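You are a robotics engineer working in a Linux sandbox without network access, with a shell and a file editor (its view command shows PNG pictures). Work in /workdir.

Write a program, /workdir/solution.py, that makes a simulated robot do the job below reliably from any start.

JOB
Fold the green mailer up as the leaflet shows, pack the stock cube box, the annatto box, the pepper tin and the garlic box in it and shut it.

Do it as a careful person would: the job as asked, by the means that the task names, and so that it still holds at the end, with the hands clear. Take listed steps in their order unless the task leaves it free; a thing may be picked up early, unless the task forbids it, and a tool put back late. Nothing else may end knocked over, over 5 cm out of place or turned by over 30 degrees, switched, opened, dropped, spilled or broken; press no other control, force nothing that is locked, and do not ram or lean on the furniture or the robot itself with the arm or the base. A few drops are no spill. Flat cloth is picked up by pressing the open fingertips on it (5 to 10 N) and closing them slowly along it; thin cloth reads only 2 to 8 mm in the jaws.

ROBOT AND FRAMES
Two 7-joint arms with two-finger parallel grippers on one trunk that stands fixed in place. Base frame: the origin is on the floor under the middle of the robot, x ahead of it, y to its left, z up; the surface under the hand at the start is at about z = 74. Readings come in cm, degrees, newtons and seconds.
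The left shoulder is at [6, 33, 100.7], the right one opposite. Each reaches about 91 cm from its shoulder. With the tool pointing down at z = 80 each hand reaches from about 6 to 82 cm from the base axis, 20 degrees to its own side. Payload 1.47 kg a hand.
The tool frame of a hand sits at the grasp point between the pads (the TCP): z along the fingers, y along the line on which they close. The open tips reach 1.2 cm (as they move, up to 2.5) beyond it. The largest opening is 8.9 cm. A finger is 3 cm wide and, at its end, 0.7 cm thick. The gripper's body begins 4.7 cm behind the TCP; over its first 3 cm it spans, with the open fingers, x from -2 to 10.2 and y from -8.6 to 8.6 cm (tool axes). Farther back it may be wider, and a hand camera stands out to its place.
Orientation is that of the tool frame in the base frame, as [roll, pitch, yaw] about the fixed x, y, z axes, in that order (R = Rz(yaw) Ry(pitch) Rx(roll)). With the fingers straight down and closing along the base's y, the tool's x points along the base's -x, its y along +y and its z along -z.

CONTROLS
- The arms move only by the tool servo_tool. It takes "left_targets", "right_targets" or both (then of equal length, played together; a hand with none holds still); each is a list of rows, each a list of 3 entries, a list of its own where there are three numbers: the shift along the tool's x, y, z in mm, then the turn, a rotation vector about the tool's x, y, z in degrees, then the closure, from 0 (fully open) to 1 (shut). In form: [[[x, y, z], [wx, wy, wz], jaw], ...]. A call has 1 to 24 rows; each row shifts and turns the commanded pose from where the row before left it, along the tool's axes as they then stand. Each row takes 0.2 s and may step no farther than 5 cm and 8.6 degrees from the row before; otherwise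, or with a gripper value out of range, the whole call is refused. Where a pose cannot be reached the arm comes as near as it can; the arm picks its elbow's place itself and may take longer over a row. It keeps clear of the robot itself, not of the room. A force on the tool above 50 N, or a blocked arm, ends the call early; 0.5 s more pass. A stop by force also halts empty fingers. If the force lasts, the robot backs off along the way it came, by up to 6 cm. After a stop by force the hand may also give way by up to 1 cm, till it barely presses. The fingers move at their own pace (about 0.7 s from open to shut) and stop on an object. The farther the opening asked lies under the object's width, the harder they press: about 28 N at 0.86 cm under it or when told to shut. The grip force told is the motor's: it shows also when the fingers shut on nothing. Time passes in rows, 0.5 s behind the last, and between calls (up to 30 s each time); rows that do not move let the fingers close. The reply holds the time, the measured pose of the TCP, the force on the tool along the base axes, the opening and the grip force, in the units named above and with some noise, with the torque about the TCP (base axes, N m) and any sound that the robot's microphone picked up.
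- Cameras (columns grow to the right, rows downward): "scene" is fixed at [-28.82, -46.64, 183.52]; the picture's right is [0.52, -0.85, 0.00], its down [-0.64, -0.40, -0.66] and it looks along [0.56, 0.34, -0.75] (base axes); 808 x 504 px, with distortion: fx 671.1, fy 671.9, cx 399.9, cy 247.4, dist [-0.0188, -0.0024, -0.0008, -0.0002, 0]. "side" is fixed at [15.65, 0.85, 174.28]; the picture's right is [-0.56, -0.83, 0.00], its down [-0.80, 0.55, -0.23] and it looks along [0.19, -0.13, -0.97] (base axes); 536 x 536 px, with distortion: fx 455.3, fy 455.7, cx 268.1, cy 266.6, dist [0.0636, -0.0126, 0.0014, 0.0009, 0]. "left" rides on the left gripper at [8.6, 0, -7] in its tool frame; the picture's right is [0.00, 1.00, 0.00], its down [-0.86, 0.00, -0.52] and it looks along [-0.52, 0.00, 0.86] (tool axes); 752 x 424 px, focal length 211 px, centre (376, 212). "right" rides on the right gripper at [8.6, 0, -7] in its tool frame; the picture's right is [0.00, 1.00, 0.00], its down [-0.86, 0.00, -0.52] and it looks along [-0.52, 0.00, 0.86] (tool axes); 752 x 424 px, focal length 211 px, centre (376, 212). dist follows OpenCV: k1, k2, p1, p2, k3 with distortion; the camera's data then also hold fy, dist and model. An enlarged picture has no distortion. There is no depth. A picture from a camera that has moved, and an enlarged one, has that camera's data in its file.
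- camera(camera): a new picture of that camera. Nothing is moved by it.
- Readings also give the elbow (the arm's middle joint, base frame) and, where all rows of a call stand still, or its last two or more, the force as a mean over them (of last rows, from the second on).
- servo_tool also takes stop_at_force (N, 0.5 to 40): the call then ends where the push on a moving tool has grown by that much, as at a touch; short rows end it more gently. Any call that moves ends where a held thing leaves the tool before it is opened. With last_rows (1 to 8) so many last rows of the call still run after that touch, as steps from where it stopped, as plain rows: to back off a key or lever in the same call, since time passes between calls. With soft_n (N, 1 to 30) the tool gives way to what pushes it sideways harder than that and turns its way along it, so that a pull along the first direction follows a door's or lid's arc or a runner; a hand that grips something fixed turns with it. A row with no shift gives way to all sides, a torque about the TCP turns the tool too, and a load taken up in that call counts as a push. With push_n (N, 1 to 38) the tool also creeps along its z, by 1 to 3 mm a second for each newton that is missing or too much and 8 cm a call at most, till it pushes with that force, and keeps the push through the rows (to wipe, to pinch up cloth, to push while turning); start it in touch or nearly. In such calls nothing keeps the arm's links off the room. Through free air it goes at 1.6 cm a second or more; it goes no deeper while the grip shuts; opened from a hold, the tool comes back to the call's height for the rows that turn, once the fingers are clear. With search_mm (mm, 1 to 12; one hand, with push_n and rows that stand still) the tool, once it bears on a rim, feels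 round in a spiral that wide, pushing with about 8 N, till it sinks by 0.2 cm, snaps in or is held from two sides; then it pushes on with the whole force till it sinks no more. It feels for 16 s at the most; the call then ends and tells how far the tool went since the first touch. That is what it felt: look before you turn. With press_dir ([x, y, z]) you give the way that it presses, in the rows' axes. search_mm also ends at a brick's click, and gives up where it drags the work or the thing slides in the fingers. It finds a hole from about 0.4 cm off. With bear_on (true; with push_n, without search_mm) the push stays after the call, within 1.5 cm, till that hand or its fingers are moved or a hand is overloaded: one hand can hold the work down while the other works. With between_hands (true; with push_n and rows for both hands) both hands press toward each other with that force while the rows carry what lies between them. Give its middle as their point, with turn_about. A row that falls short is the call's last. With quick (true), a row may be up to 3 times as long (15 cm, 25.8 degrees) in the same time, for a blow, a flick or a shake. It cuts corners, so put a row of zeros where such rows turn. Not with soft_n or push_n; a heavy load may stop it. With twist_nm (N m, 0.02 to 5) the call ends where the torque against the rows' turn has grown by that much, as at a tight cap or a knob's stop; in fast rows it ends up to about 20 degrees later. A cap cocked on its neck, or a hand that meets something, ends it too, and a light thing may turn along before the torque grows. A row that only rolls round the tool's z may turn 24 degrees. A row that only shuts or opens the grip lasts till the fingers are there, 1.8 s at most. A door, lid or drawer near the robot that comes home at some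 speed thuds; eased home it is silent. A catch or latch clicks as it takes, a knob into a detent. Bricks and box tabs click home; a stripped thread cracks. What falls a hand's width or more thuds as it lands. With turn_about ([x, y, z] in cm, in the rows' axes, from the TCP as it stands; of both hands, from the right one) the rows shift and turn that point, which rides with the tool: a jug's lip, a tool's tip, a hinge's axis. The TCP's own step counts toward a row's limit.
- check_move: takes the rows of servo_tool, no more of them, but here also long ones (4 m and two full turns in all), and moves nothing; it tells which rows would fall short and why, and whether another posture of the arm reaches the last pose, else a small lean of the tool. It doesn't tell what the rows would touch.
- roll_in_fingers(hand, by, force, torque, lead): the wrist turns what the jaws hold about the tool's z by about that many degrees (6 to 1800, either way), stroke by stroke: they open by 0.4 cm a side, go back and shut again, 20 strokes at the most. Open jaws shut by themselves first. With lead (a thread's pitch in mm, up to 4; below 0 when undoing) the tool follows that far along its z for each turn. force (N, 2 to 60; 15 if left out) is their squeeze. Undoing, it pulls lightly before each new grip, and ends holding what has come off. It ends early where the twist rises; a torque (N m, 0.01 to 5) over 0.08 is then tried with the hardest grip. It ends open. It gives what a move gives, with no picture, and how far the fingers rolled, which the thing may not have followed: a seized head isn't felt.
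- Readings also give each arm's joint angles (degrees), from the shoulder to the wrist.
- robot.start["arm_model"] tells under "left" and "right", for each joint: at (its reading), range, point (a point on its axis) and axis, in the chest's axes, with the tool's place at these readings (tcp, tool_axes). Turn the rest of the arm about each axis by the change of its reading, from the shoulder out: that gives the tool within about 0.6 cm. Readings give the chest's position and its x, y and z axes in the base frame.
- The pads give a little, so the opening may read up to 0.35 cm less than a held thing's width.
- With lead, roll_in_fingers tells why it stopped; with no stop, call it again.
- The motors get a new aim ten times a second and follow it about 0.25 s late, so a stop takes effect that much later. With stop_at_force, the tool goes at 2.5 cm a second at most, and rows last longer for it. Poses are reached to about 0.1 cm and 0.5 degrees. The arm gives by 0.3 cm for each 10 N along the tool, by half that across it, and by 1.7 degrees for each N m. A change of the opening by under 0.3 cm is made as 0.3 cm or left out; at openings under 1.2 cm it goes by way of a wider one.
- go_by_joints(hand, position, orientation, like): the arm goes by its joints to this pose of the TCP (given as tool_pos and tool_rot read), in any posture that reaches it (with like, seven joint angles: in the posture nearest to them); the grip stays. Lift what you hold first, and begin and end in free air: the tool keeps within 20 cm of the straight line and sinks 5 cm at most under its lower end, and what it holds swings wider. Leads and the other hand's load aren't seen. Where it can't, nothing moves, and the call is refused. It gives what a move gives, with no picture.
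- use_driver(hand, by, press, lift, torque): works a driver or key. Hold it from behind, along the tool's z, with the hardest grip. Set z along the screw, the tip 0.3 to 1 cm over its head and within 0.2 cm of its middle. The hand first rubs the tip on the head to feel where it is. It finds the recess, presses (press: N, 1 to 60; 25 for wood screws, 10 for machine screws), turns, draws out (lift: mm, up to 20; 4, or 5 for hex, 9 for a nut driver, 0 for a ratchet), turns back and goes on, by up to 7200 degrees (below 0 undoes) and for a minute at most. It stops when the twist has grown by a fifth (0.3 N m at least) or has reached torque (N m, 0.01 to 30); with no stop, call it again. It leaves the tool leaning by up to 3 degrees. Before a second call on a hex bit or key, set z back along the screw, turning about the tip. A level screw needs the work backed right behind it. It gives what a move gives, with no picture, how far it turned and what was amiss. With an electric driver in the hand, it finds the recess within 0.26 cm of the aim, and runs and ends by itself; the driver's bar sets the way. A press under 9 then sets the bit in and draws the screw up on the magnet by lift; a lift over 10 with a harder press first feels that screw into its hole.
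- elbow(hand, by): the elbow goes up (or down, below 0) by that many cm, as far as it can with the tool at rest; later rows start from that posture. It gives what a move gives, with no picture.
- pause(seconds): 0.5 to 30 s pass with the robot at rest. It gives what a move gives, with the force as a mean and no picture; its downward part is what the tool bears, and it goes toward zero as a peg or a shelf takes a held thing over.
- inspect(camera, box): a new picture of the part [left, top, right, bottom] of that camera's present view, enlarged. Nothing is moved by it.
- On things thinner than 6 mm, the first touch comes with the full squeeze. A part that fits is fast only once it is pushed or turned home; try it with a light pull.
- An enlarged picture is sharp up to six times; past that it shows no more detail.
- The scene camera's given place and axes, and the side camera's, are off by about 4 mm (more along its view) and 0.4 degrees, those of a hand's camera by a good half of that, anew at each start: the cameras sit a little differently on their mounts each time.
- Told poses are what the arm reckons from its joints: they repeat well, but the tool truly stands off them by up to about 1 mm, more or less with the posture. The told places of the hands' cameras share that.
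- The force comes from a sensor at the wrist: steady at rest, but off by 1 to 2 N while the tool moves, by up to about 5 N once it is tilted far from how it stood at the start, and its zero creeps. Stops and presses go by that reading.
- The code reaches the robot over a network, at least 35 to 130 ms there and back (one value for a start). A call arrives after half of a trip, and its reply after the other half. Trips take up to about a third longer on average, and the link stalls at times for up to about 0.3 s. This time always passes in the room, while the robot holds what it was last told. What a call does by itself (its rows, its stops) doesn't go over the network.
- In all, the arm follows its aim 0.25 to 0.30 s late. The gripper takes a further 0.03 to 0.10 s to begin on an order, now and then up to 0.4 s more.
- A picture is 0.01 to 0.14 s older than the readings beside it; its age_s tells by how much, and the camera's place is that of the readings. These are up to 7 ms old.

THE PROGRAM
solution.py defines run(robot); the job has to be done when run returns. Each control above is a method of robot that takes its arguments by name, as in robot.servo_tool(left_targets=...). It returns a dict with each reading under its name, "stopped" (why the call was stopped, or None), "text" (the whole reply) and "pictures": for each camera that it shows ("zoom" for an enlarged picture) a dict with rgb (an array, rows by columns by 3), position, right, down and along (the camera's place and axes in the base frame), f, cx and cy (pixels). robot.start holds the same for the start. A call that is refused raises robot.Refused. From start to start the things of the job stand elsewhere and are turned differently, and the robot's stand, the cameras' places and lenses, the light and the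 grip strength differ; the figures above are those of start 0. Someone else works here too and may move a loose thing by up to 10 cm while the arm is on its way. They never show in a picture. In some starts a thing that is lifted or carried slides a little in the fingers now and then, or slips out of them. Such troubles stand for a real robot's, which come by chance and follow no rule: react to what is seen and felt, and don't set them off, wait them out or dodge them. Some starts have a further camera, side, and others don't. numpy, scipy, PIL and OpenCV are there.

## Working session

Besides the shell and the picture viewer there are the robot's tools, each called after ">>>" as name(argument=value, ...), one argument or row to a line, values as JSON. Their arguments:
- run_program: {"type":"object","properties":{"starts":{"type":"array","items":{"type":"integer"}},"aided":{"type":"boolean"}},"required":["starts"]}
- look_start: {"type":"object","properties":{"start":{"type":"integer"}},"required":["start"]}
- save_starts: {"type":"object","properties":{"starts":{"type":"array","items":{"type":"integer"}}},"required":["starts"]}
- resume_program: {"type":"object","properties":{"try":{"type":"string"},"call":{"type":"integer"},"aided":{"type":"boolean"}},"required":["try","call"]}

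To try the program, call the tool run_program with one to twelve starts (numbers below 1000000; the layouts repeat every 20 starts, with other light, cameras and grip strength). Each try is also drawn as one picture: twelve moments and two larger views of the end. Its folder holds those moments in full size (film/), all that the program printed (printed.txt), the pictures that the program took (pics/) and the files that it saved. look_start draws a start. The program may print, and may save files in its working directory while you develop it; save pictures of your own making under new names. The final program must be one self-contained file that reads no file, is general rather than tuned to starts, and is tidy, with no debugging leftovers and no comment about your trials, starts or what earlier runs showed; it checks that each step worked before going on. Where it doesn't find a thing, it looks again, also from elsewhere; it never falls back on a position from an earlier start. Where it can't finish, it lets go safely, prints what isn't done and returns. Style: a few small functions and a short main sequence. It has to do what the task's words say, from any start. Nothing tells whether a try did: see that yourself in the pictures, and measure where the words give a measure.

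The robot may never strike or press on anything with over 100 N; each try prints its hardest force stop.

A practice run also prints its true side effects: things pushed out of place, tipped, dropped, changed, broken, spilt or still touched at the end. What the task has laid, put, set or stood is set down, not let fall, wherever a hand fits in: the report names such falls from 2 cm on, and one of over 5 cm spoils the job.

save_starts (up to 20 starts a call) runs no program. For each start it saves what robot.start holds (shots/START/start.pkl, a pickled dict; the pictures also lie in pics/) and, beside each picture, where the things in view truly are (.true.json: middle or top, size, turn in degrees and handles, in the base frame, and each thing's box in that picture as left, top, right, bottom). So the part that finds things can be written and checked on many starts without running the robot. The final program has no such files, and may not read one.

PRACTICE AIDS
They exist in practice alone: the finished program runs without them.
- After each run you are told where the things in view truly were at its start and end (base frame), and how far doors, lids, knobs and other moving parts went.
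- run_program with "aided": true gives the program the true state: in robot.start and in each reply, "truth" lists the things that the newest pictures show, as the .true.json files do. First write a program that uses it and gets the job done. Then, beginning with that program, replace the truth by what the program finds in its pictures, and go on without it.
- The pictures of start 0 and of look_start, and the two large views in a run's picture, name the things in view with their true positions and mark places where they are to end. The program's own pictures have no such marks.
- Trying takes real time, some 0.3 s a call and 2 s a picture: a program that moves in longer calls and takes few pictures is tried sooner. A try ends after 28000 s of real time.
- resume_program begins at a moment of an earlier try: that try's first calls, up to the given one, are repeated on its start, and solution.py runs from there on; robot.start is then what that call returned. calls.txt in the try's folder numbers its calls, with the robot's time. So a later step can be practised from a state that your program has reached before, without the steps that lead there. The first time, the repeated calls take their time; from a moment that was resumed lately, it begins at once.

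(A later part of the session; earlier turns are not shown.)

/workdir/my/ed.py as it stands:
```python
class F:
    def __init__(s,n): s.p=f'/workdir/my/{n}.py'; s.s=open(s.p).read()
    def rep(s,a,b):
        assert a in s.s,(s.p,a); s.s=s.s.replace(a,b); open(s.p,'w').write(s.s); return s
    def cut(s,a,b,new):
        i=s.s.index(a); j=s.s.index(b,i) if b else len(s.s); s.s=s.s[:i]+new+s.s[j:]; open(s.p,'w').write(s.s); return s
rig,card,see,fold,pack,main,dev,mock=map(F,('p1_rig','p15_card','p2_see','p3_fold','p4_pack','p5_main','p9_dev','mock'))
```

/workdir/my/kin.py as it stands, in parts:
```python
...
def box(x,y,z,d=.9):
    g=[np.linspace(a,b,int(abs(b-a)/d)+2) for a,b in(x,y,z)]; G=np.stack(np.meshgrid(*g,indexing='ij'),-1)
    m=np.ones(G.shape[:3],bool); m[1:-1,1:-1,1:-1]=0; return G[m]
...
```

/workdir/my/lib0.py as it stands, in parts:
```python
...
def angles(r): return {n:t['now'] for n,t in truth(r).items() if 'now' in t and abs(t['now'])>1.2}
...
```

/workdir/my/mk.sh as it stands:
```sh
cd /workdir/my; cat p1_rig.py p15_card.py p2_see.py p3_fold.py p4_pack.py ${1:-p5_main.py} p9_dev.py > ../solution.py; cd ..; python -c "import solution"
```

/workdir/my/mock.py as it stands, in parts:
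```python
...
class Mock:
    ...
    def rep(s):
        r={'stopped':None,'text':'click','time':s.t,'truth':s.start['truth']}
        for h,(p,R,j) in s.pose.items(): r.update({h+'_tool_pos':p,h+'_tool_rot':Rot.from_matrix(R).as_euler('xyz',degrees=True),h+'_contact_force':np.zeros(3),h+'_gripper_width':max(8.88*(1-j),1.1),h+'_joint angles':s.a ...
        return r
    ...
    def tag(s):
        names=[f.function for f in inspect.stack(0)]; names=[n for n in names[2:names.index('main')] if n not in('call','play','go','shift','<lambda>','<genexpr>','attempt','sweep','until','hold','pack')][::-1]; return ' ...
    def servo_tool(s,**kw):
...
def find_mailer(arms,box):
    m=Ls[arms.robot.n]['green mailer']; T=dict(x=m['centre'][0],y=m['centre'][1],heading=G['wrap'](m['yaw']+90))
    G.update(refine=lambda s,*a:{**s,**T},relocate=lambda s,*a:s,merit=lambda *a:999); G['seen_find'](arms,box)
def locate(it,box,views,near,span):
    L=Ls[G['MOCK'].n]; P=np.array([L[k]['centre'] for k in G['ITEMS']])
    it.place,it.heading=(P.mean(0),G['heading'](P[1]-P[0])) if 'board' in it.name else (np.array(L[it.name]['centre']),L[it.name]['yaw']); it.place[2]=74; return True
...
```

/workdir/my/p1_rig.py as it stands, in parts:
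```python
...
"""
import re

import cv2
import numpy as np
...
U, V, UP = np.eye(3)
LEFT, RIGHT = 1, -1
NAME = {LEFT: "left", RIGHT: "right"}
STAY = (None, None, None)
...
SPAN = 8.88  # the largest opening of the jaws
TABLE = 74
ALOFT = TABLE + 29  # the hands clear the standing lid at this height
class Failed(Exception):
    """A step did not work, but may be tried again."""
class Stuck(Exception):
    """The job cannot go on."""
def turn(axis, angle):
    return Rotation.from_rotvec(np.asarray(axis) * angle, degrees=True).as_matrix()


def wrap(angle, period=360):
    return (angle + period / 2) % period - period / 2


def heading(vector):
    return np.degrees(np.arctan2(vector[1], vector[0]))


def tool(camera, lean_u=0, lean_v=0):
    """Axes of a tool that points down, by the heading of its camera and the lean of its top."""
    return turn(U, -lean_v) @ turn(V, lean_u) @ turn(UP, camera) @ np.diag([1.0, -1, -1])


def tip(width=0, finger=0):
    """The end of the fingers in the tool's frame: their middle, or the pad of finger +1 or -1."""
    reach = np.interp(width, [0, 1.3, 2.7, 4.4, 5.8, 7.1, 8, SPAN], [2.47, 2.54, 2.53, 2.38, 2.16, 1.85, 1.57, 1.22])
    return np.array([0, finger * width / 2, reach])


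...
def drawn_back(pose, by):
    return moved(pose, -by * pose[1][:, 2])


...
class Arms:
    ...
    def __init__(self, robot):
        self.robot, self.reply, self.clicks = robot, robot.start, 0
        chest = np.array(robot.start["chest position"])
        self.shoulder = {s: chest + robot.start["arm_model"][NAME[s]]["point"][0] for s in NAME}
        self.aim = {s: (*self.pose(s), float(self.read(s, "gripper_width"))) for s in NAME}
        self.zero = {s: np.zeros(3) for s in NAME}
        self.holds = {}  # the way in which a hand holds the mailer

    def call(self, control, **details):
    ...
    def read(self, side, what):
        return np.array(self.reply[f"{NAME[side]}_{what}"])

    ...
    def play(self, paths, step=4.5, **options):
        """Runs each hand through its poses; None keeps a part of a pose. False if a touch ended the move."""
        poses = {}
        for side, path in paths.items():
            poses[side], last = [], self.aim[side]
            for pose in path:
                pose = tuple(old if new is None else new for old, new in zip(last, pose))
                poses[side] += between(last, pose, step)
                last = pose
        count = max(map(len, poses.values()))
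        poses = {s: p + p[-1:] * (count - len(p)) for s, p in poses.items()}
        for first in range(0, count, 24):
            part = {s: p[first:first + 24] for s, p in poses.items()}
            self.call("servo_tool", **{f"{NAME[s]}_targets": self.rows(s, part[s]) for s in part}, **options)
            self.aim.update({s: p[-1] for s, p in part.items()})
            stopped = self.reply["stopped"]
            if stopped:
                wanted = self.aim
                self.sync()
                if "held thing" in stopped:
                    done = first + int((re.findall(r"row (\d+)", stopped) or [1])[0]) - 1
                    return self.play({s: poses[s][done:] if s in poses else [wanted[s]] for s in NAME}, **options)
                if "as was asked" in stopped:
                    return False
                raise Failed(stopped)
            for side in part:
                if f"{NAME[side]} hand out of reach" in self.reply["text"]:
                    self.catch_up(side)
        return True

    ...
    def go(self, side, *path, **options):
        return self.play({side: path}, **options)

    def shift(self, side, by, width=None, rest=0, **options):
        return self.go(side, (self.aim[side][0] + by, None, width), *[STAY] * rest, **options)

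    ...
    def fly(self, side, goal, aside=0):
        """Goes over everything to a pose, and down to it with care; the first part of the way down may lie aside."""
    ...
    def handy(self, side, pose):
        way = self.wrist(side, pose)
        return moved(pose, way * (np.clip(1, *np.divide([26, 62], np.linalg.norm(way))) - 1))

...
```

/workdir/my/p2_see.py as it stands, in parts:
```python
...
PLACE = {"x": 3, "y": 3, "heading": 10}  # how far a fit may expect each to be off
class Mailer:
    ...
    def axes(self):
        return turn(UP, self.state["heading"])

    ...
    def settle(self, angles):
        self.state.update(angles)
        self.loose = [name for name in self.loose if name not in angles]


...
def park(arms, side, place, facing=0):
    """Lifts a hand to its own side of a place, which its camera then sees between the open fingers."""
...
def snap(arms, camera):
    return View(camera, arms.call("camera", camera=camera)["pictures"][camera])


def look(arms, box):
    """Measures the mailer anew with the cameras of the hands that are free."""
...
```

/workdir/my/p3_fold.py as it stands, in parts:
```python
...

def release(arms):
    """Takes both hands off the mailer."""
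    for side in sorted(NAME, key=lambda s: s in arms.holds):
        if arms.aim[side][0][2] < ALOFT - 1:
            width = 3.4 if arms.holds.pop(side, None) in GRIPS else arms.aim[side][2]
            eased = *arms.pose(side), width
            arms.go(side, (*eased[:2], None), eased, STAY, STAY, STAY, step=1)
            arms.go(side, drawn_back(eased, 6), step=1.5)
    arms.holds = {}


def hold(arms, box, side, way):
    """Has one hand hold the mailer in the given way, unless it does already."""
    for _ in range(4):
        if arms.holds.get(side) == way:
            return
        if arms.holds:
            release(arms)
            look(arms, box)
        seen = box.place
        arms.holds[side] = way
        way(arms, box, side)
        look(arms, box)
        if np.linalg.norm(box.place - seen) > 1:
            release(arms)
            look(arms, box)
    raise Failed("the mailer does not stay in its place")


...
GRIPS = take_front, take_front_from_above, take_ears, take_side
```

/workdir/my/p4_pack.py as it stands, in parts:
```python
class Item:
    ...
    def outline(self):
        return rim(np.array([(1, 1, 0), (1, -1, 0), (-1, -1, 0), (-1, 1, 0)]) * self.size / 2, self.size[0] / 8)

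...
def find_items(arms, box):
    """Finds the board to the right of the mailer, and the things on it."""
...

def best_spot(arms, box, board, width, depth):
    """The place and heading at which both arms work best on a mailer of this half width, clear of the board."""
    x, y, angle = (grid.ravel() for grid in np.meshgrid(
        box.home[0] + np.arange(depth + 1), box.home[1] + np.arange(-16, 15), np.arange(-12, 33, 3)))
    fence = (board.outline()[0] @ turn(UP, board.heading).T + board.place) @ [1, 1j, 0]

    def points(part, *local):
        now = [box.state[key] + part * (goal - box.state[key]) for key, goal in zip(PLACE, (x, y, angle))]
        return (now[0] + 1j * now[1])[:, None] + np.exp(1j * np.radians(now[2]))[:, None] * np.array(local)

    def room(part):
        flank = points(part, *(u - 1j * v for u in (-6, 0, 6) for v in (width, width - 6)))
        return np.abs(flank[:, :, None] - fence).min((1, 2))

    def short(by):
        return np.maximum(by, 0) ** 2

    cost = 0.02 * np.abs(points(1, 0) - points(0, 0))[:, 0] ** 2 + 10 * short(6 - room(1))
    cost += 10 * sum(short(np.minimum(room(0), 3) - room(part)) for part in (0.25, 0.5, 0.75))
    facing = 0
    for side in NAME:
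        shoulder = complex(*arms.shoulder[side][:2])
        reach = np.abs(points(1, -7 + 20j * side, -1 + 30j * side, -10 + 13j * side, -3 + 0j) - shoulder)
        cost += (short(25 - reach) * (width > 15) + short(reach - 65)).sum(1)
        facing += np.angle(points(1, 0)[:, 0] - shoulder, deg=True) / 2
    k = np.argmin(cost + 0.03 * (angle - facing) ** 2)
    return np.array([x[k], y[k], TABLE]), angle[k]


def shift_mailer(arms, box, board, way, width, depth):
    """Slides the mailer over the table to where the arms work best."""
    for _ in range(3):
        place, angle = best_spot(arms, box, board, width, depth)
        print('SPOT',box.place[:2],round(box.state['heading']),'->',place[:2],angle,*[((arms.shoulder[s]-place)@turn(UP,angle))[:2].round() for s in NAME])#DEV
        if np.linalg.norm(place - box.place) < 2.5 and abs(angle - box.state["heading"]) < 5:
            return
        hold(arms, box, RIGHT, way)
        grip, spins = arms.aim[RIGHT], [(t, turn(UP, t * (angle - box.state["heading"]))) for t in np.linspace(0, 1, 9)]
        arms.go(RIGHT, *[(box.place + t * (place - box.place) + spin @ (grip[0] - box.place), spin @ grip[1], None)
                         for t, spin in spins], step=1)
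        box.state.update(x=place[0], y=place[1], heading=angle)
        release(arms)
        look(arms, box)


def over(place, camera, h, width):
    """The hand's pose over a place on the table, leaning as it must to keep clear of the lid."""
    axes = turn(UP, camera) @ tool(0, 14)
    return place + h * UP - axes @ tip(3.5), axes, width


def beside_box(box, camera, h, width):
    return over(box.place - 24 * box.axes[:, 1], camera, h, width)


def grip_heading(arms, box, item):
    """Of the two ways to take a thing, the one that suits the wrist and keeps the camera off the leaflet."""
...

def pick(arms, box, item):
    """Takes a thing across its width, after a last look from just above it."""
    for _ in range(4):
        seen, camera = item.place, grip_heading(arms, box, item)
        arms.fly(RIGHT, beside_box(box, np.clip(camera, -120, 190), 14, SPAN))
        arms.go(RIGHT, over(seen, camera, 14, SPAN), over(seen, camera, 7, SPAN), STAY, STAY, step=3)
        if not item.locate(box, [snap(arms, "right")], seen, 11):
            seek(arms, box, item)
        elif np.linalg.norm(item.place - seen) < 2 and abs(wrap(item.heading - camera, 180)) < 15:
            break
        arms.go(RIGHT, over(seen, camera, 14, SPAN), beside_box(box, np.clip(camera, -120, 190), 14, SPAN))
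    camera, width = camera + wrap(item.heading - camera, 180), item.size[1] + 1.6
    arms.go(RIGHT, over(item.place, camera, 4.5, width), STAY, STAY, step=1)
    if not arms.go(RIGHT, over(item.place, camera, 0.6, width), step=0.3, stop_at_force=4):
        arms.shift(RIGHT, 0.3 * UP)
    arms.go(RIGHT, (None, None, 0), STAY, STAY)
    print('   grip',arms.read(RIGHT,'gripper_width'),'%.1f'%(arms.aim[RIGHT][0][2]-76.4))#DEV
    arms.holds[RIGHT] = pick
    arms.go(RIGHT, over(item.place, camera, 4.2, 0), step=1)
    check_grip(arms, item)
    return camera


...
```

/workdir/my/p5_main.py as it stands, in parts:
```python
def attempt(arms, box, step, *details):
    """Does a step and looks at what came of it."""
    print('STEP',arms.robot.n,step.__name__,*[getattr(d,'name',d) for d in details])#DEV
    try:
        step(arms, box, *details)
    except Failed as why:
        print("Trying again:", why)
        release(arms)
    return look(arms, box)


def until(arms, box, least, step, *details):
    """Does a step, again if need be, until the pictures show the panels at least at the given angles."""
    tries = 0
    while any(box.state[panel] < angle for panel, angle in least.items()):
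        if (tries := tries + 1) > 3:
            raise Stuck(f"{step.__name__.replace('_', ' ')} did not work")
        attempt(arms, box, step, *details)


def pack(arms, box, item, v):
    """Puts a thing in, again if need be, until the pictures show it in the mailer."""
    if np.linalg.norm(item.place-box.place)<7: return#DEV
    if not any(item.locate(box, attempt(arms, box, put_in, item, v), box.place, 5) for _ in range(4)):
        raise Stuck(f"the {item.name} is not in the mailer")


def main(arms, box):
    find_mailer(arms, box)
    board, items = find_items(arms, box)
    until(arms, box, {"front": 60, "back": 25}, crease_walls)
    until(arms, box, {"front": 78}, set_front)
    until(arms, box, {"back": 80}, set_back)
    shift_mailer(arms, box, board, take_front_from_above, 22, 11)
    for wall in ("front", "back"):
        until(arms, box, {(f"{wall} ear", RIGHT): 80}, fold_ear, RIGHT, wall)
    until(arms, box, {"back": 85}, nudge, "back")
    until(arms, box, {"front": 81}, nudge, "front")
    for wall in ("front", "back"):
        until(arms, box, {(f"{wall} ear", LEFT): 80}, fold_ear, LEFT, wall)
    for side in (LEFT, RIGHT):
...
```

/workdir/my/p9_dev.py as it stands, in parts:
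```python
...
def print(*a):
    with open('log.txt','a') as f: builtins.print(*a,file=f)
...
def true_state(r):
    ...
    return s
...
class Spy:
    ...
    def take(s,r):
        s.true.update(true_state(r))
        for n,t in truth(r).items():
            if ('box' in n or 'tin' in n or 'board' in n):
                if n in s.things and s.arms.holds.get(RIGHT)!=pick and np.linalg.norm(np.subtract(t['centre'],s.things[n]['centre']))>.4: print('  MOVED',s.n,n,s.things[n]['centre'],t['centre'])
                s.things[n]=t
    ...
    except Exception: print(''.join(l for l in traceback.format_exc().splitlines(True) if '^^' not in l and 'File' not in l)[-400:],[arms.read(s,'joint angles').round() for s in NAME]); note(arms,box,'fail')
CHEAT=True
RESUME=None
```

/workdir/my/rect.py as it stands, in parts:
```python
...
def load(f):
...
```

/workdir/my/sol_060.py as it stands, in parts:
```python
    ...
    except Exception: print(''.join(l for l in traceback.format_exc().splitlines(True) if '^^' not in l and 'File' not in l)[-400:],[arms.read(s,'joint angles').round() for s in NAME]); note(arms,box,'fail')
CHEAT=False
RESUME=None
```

View /workdir/my/m.png

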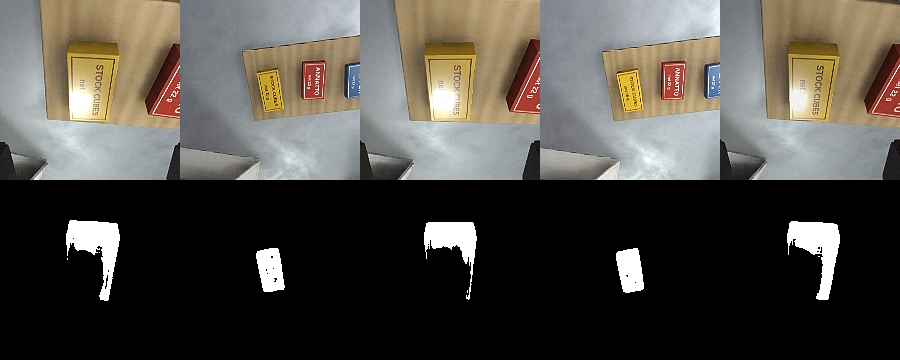

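```bash
cd /workdir/my && export OMP_NUM_THREADS=1 OPENBLAS_NUM_THREADS=1; python - <<'E'
from ed import *
rig.rep("import re\n","import re\nfrom contextlib import suppress\n")
rig.rep('''        self.holds = {}  # the way in which a hand holds the mailer
''','''        self.holds = {}  # the way in which a hand holds something
        self.load = None  # the thing that the right hand carries
''')
rig.rep('if "held thing" in stopped:','if "held thing" in stopped and not self.load:')
fold.cut('def release(arms):','def hold(arms','''def release(arms):
    """Takes both hands off the mailer, as far as they can go."""
    for side in sorted(NAME, key=lambda s: s in arms.holds):
        if arms.aim[side][0][2] < ALOFT - 1:
            eased = *arms.pose(side), 3.4 if arms.holds.get(side) in GRIPS else arms.aim[side][2]
            with suppress(Failed):
                arms.go(side, (*eased[:2], None), eased, STAY, STAY, STAY, step=1)
                arms.go(side, drawn_back(eased, 6), step=1.5)
    arms.holds = {}


''')
pack.rep('''def best_spot(arms, box, board, width, depth):
    """The place and heading at which both arms work best on a mailer of this half width, clear of the board."""''','''def best_spot(arms, box, things, width, depth):
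    """The place and heading at which both arms work best on a mailer of this half width, clear of the things."""''')
pack.rep("fence = (board.outline()[0] @ turn(UP, board.heading).T + board.place) @ [1, 1j, 0]","fence = np.concatenate([t.outline()[0] @ turn(UP, t.heading).T + t.place for t in things]) @ [1, 1j, 0]")
pack.rep("def shift_mailer(arms, box, board,","def shift_mailer(arms, box, things,").rep("best_spot(arms, box, board, width","best_spot(arms, box, things, width")
pack.cut('def pick(','','''def hover(arms, box, item, camera):
    """Looks at a thing from just above it, and from beside that if glare hides it. True if it is where it was."""
    seen, near_box = item.place, beside_box(box, np.clip(camera, -120, 190), 14, SPAN)
    arms.fly(RIGHT, near_box)
    arms.go(RIGHT, over(seen, camera, 14, SPAN), step=3)
    for pose in (over(seen, camera, 7, SPAN), arms.handy(RIGHT, over(seen - 7 * box.axes[:, 1], camera, 10, SPAN))):
        arms.go(RIGHT, pose, STAY, STAY, step=3)
        if found := item.locate(box, [snap(arms, "right")], seen, 11):
            break
    if found and np.linalg.norm(item.place - seen) < 2 and abs(wrap(item.heading - camera, 180)) < 15:
        return True
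    arms.go(RIGHT, over(seen, camera, 14, SPAN), near_box)
    if not found:
        seek(arms, box, item)
    return False


def seek(arms, box, item):
    """Looks from farther off, and from several sides, for a thing that is not where it was."""
    for aside in ([0, 19, 0], [-9, 12, 0], [6, 24, 0]):
        park(arms, RIGHT, item.place + aside)
        if item.locate(box, [snap(arms, "right")], item.place, 14):
            return
    raise Failed(f"the {item.name} was not found")


def pick(arms, box, item, camera):
    """Takes a thing across its width, and brings it low over the table to the side of the mailer."""
    camera, width = camera + wrap(item.heading - camera, 180), item.size[1] + 1.6
    arms.go(RIGHT, over(item.place, camera, 7, width), over(item.place, camera, 4.5, width), STAY, STAY, step=1.5)
    if not arms.go(RIGHT, over(item.place, camera, 0.5, width), step=0.3, stop_at_force=4):
        arms.shift(RIGHT, 0.3 * UP)
    arms.go(RIGHT, (None, None, 0), STAY, STAY)
    print('   grip',arms.read(RIGHT,'gripper_width'),'%.1f'%(arms.aim[RIGHT][0][2]-76.4))#DEV
    arms.holds[RIGHT], arms.load = pick, item
    carry(arms, over(item.place, camera, 4.2, 0), step=1)
    for angle in np.linspace(np.clip(camera, -120, 190), box.state["heading"] + 180, 3):
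        carry(arms, beside_box(box, angle, 4.2, 0))


def carry(arms, *path, step=2.5, **options):
    arms.go(RIGHT, *path, step=step, **options)
    if arms.read(RIGHT, "gripper_width") < 1:
        raise Failed(f"the {arms.load.name} is not in the hand")


def set_down(arms):
    """Lowers the hand until its load touches, and opens it."""
    item, width = arms.load, arms.read(RIGHT, "gripper_width")
    tips = arms.aim[RIGHT][0] + arms.aim[RIGHT][1] @ tip()
    item.place, arms.load, arms.holds = np.array([*tips[:2], TABLE]), None, {}
    item.heading = heading(arms.aim[RIGHT][1][:, 0])
    if width > 1:
        arms.shift(RIGHT, (TABLE + 0.3 - tips[2]) * UP, step=0.3, stop_at_force=3.5)
        print('set %.1f'%(arms.aim[RIGHT][0][2]-76.4))#DEV
        arms.go(RIGHT, (None, None, width + 1.2), STAY, STAY, STAY)


def put_in(arms, box, board, item, v):
    """Carries a thing into the mailer, passing in front of the wing."""
    shift_mailer(arms, box, [board, item], take_side, 13, 3)
    camera = grip_heading(arms, box, item)
    if not hover(arms, box, item, camera):
        raise Failed(f"the {item.name} is not where it was")
    try:
        pick(arms, box, item, camera)
        look(arms, box)
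        path = [box.pose(point, tool(180, -14)) for point in (
            (-3.8, -15, 4.2), (-3.8, -13.5, 8), (-3.8, v, 8), (0.2, v, 8), (0.2, v, 5))]
        carry(arms, STAY)
        carry(arms, *path)
    finally:
        if arms.load:
            set_down(arms)
    arms.go(RIGHT, *[(place, None, None) for place, _, _ in path[3:1:-1]], step=1.5)


''')
main.cut('def attempt','','''def attempt(arms, box, step, *details):
    """Does a step and looks at what came of it."""
    print('STEP',arms.robot.n,step.__name__,*[getattr(d,'name',d) for d in details if isinstance(d,(Item,int,str))][-2:])#DEV
    try:
        step(arms, box, *details)
        return look(arms, box)
    except Failed as why:
        print("Trying again:", why)
        release(arms)
        return look(arms, box)


def until(arms, box, least, step, *details):
    """Does a step, again if need be, until the pictures show the panels at least at the given angles."""
    tries = 0
    while any(box.state[panel] < angle for panel, angle in least.items()):
        if (tries := tries + 1) > 4:
            raise Stuck(f"the step '{step.__name__.replace('_', ' ')}' did not work")
        attempt(arms, box, step, *details)


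def fold_walls(arms, box, board, items):
    until(arms, box, {"front": 60, "back": 25}, crease_walls)
    until(arms, box, {"front": 78}, set_front)
    until(arms, box, {"back": 80}, set_back)


def fold_ears(arms, box, board, items):
    attempt(arms, box, shift_mailer, [board], take_front_from_above, 22, 11)
    for wall in ("front", "back"):
        until(arms, box, {(f"{wall} ear", RIGHT): 80}, fold_ear, RIGHT, wall)
    until(arms, box, {"back": 84}, nudge, "back")
    until(arms, box, {"front": 80}, nudge, "front")
    for wall in ("front", "back"):
        until(arms, box, {(f"{wall} ear", LEFT): 80}, fold_ear, LEFT, wall)


def fold_sides(arms, box, board, items):
    for side in (LEFT, RIGHT):
        until(arms, box, {("inner", side): 90}, roll_side, side)
    box.settle({"front": 90, "back": 90})
    for side in (RIGHT, LEFT):
        until(arms, box, {("wing", side): 87}, fold_wing, side)
    release(arms)
    look(arms, box)


def pack(arms, box, board, items):
    """Puts each thing in, again if need be, until the pictures show it in the mailer."""
    for item, v in zip(items, (3, -3, -3, 3)):
        if np.linalg.norm(item.place-box.place)<7: continue#DEV
        if not any(item.locate(box, attempt(arms, box, put_in, board, item, v), box.place, 6) for _ in range(6)):
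            raise Stuck(f"the {item.name} is not in the mailer")


def shut_lid(arms, box, board, items):
    until(arms, box, {"lid": 40}, lower_lid)
    until(arms, box, {"tuck": 42}, crease_tuck)
    until(arms, box, {"lid": 84}, tuck_in)


def main(arms, box):
    find_mailer(arms, box)
    board, items = find_items(arms, box)
    stages = [fold_walls, fold_ears, fold_sides, pack, shut_lid]
    if RESUME: stages=stages[3 if box.state['wing',LEFT]>80 and not arms.holds.get(RIGHT)==take_side else 2 if box.state['back ear',LEFT]>80 else 1 if box.state['front ear',RIGHT]>50 else 0:]#DEV
    for stage in stages:
        stage(arms, box, board, items)


''')
dev.rep("CHEAT=True","CHEAT=False").rep("s.arms.holds.get(RIGHT)!=pick and np.linalg.norm(np.subtract(t['centre'],s.things[n]['centre']))>.4","not s.arms.load and np.linalg.norm(np.subtract(t['centre'],s.things[n]['centre'])[:2])>.8")
dev.rep('''        s.true.update(true_state(r))
''','''        new=true_state(r)
        if 'x' in new and 'x' in s.true and np.hypot(new['x']-s.true['x'],new['y']-s.true['y'])>1.5 and s.arms.holds.get(RIGHT) not in(take_front,take_front_from_above,take_side) and s.arms.holds.get(LEFT)!=hold_back: print('  MOVED',s.n,'mailer',[s.true[k] for k in PLACE],[new[k] for k in PLACE])
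        s.true.update(new)
''')
E
cd ..; sh my/mk.sh; python my/mock.py 2>&1 | cut -c1-150|grep -vE "^(crease|fold_|tuck|roll)"
```

```text
shut_lid/crease_tuck:r arms 10:2 9:1 11:1 14:1 15:1 18:1 +5|rhand-arm 10:1 11:0 19:0
shut_lid/tuck_in:r arms 19:1 10:0
shut_lid/tuck_in:l arms 19:1 10:0
```

```bash
cd /workdir; sed -i "s/'hold','pack')/'hold','pack','fold_walls','fold_ears','fold_sides','shut_lid')/" my/mock.py; cp solution.py my/sol_065.py
```

```text
(no output)
```

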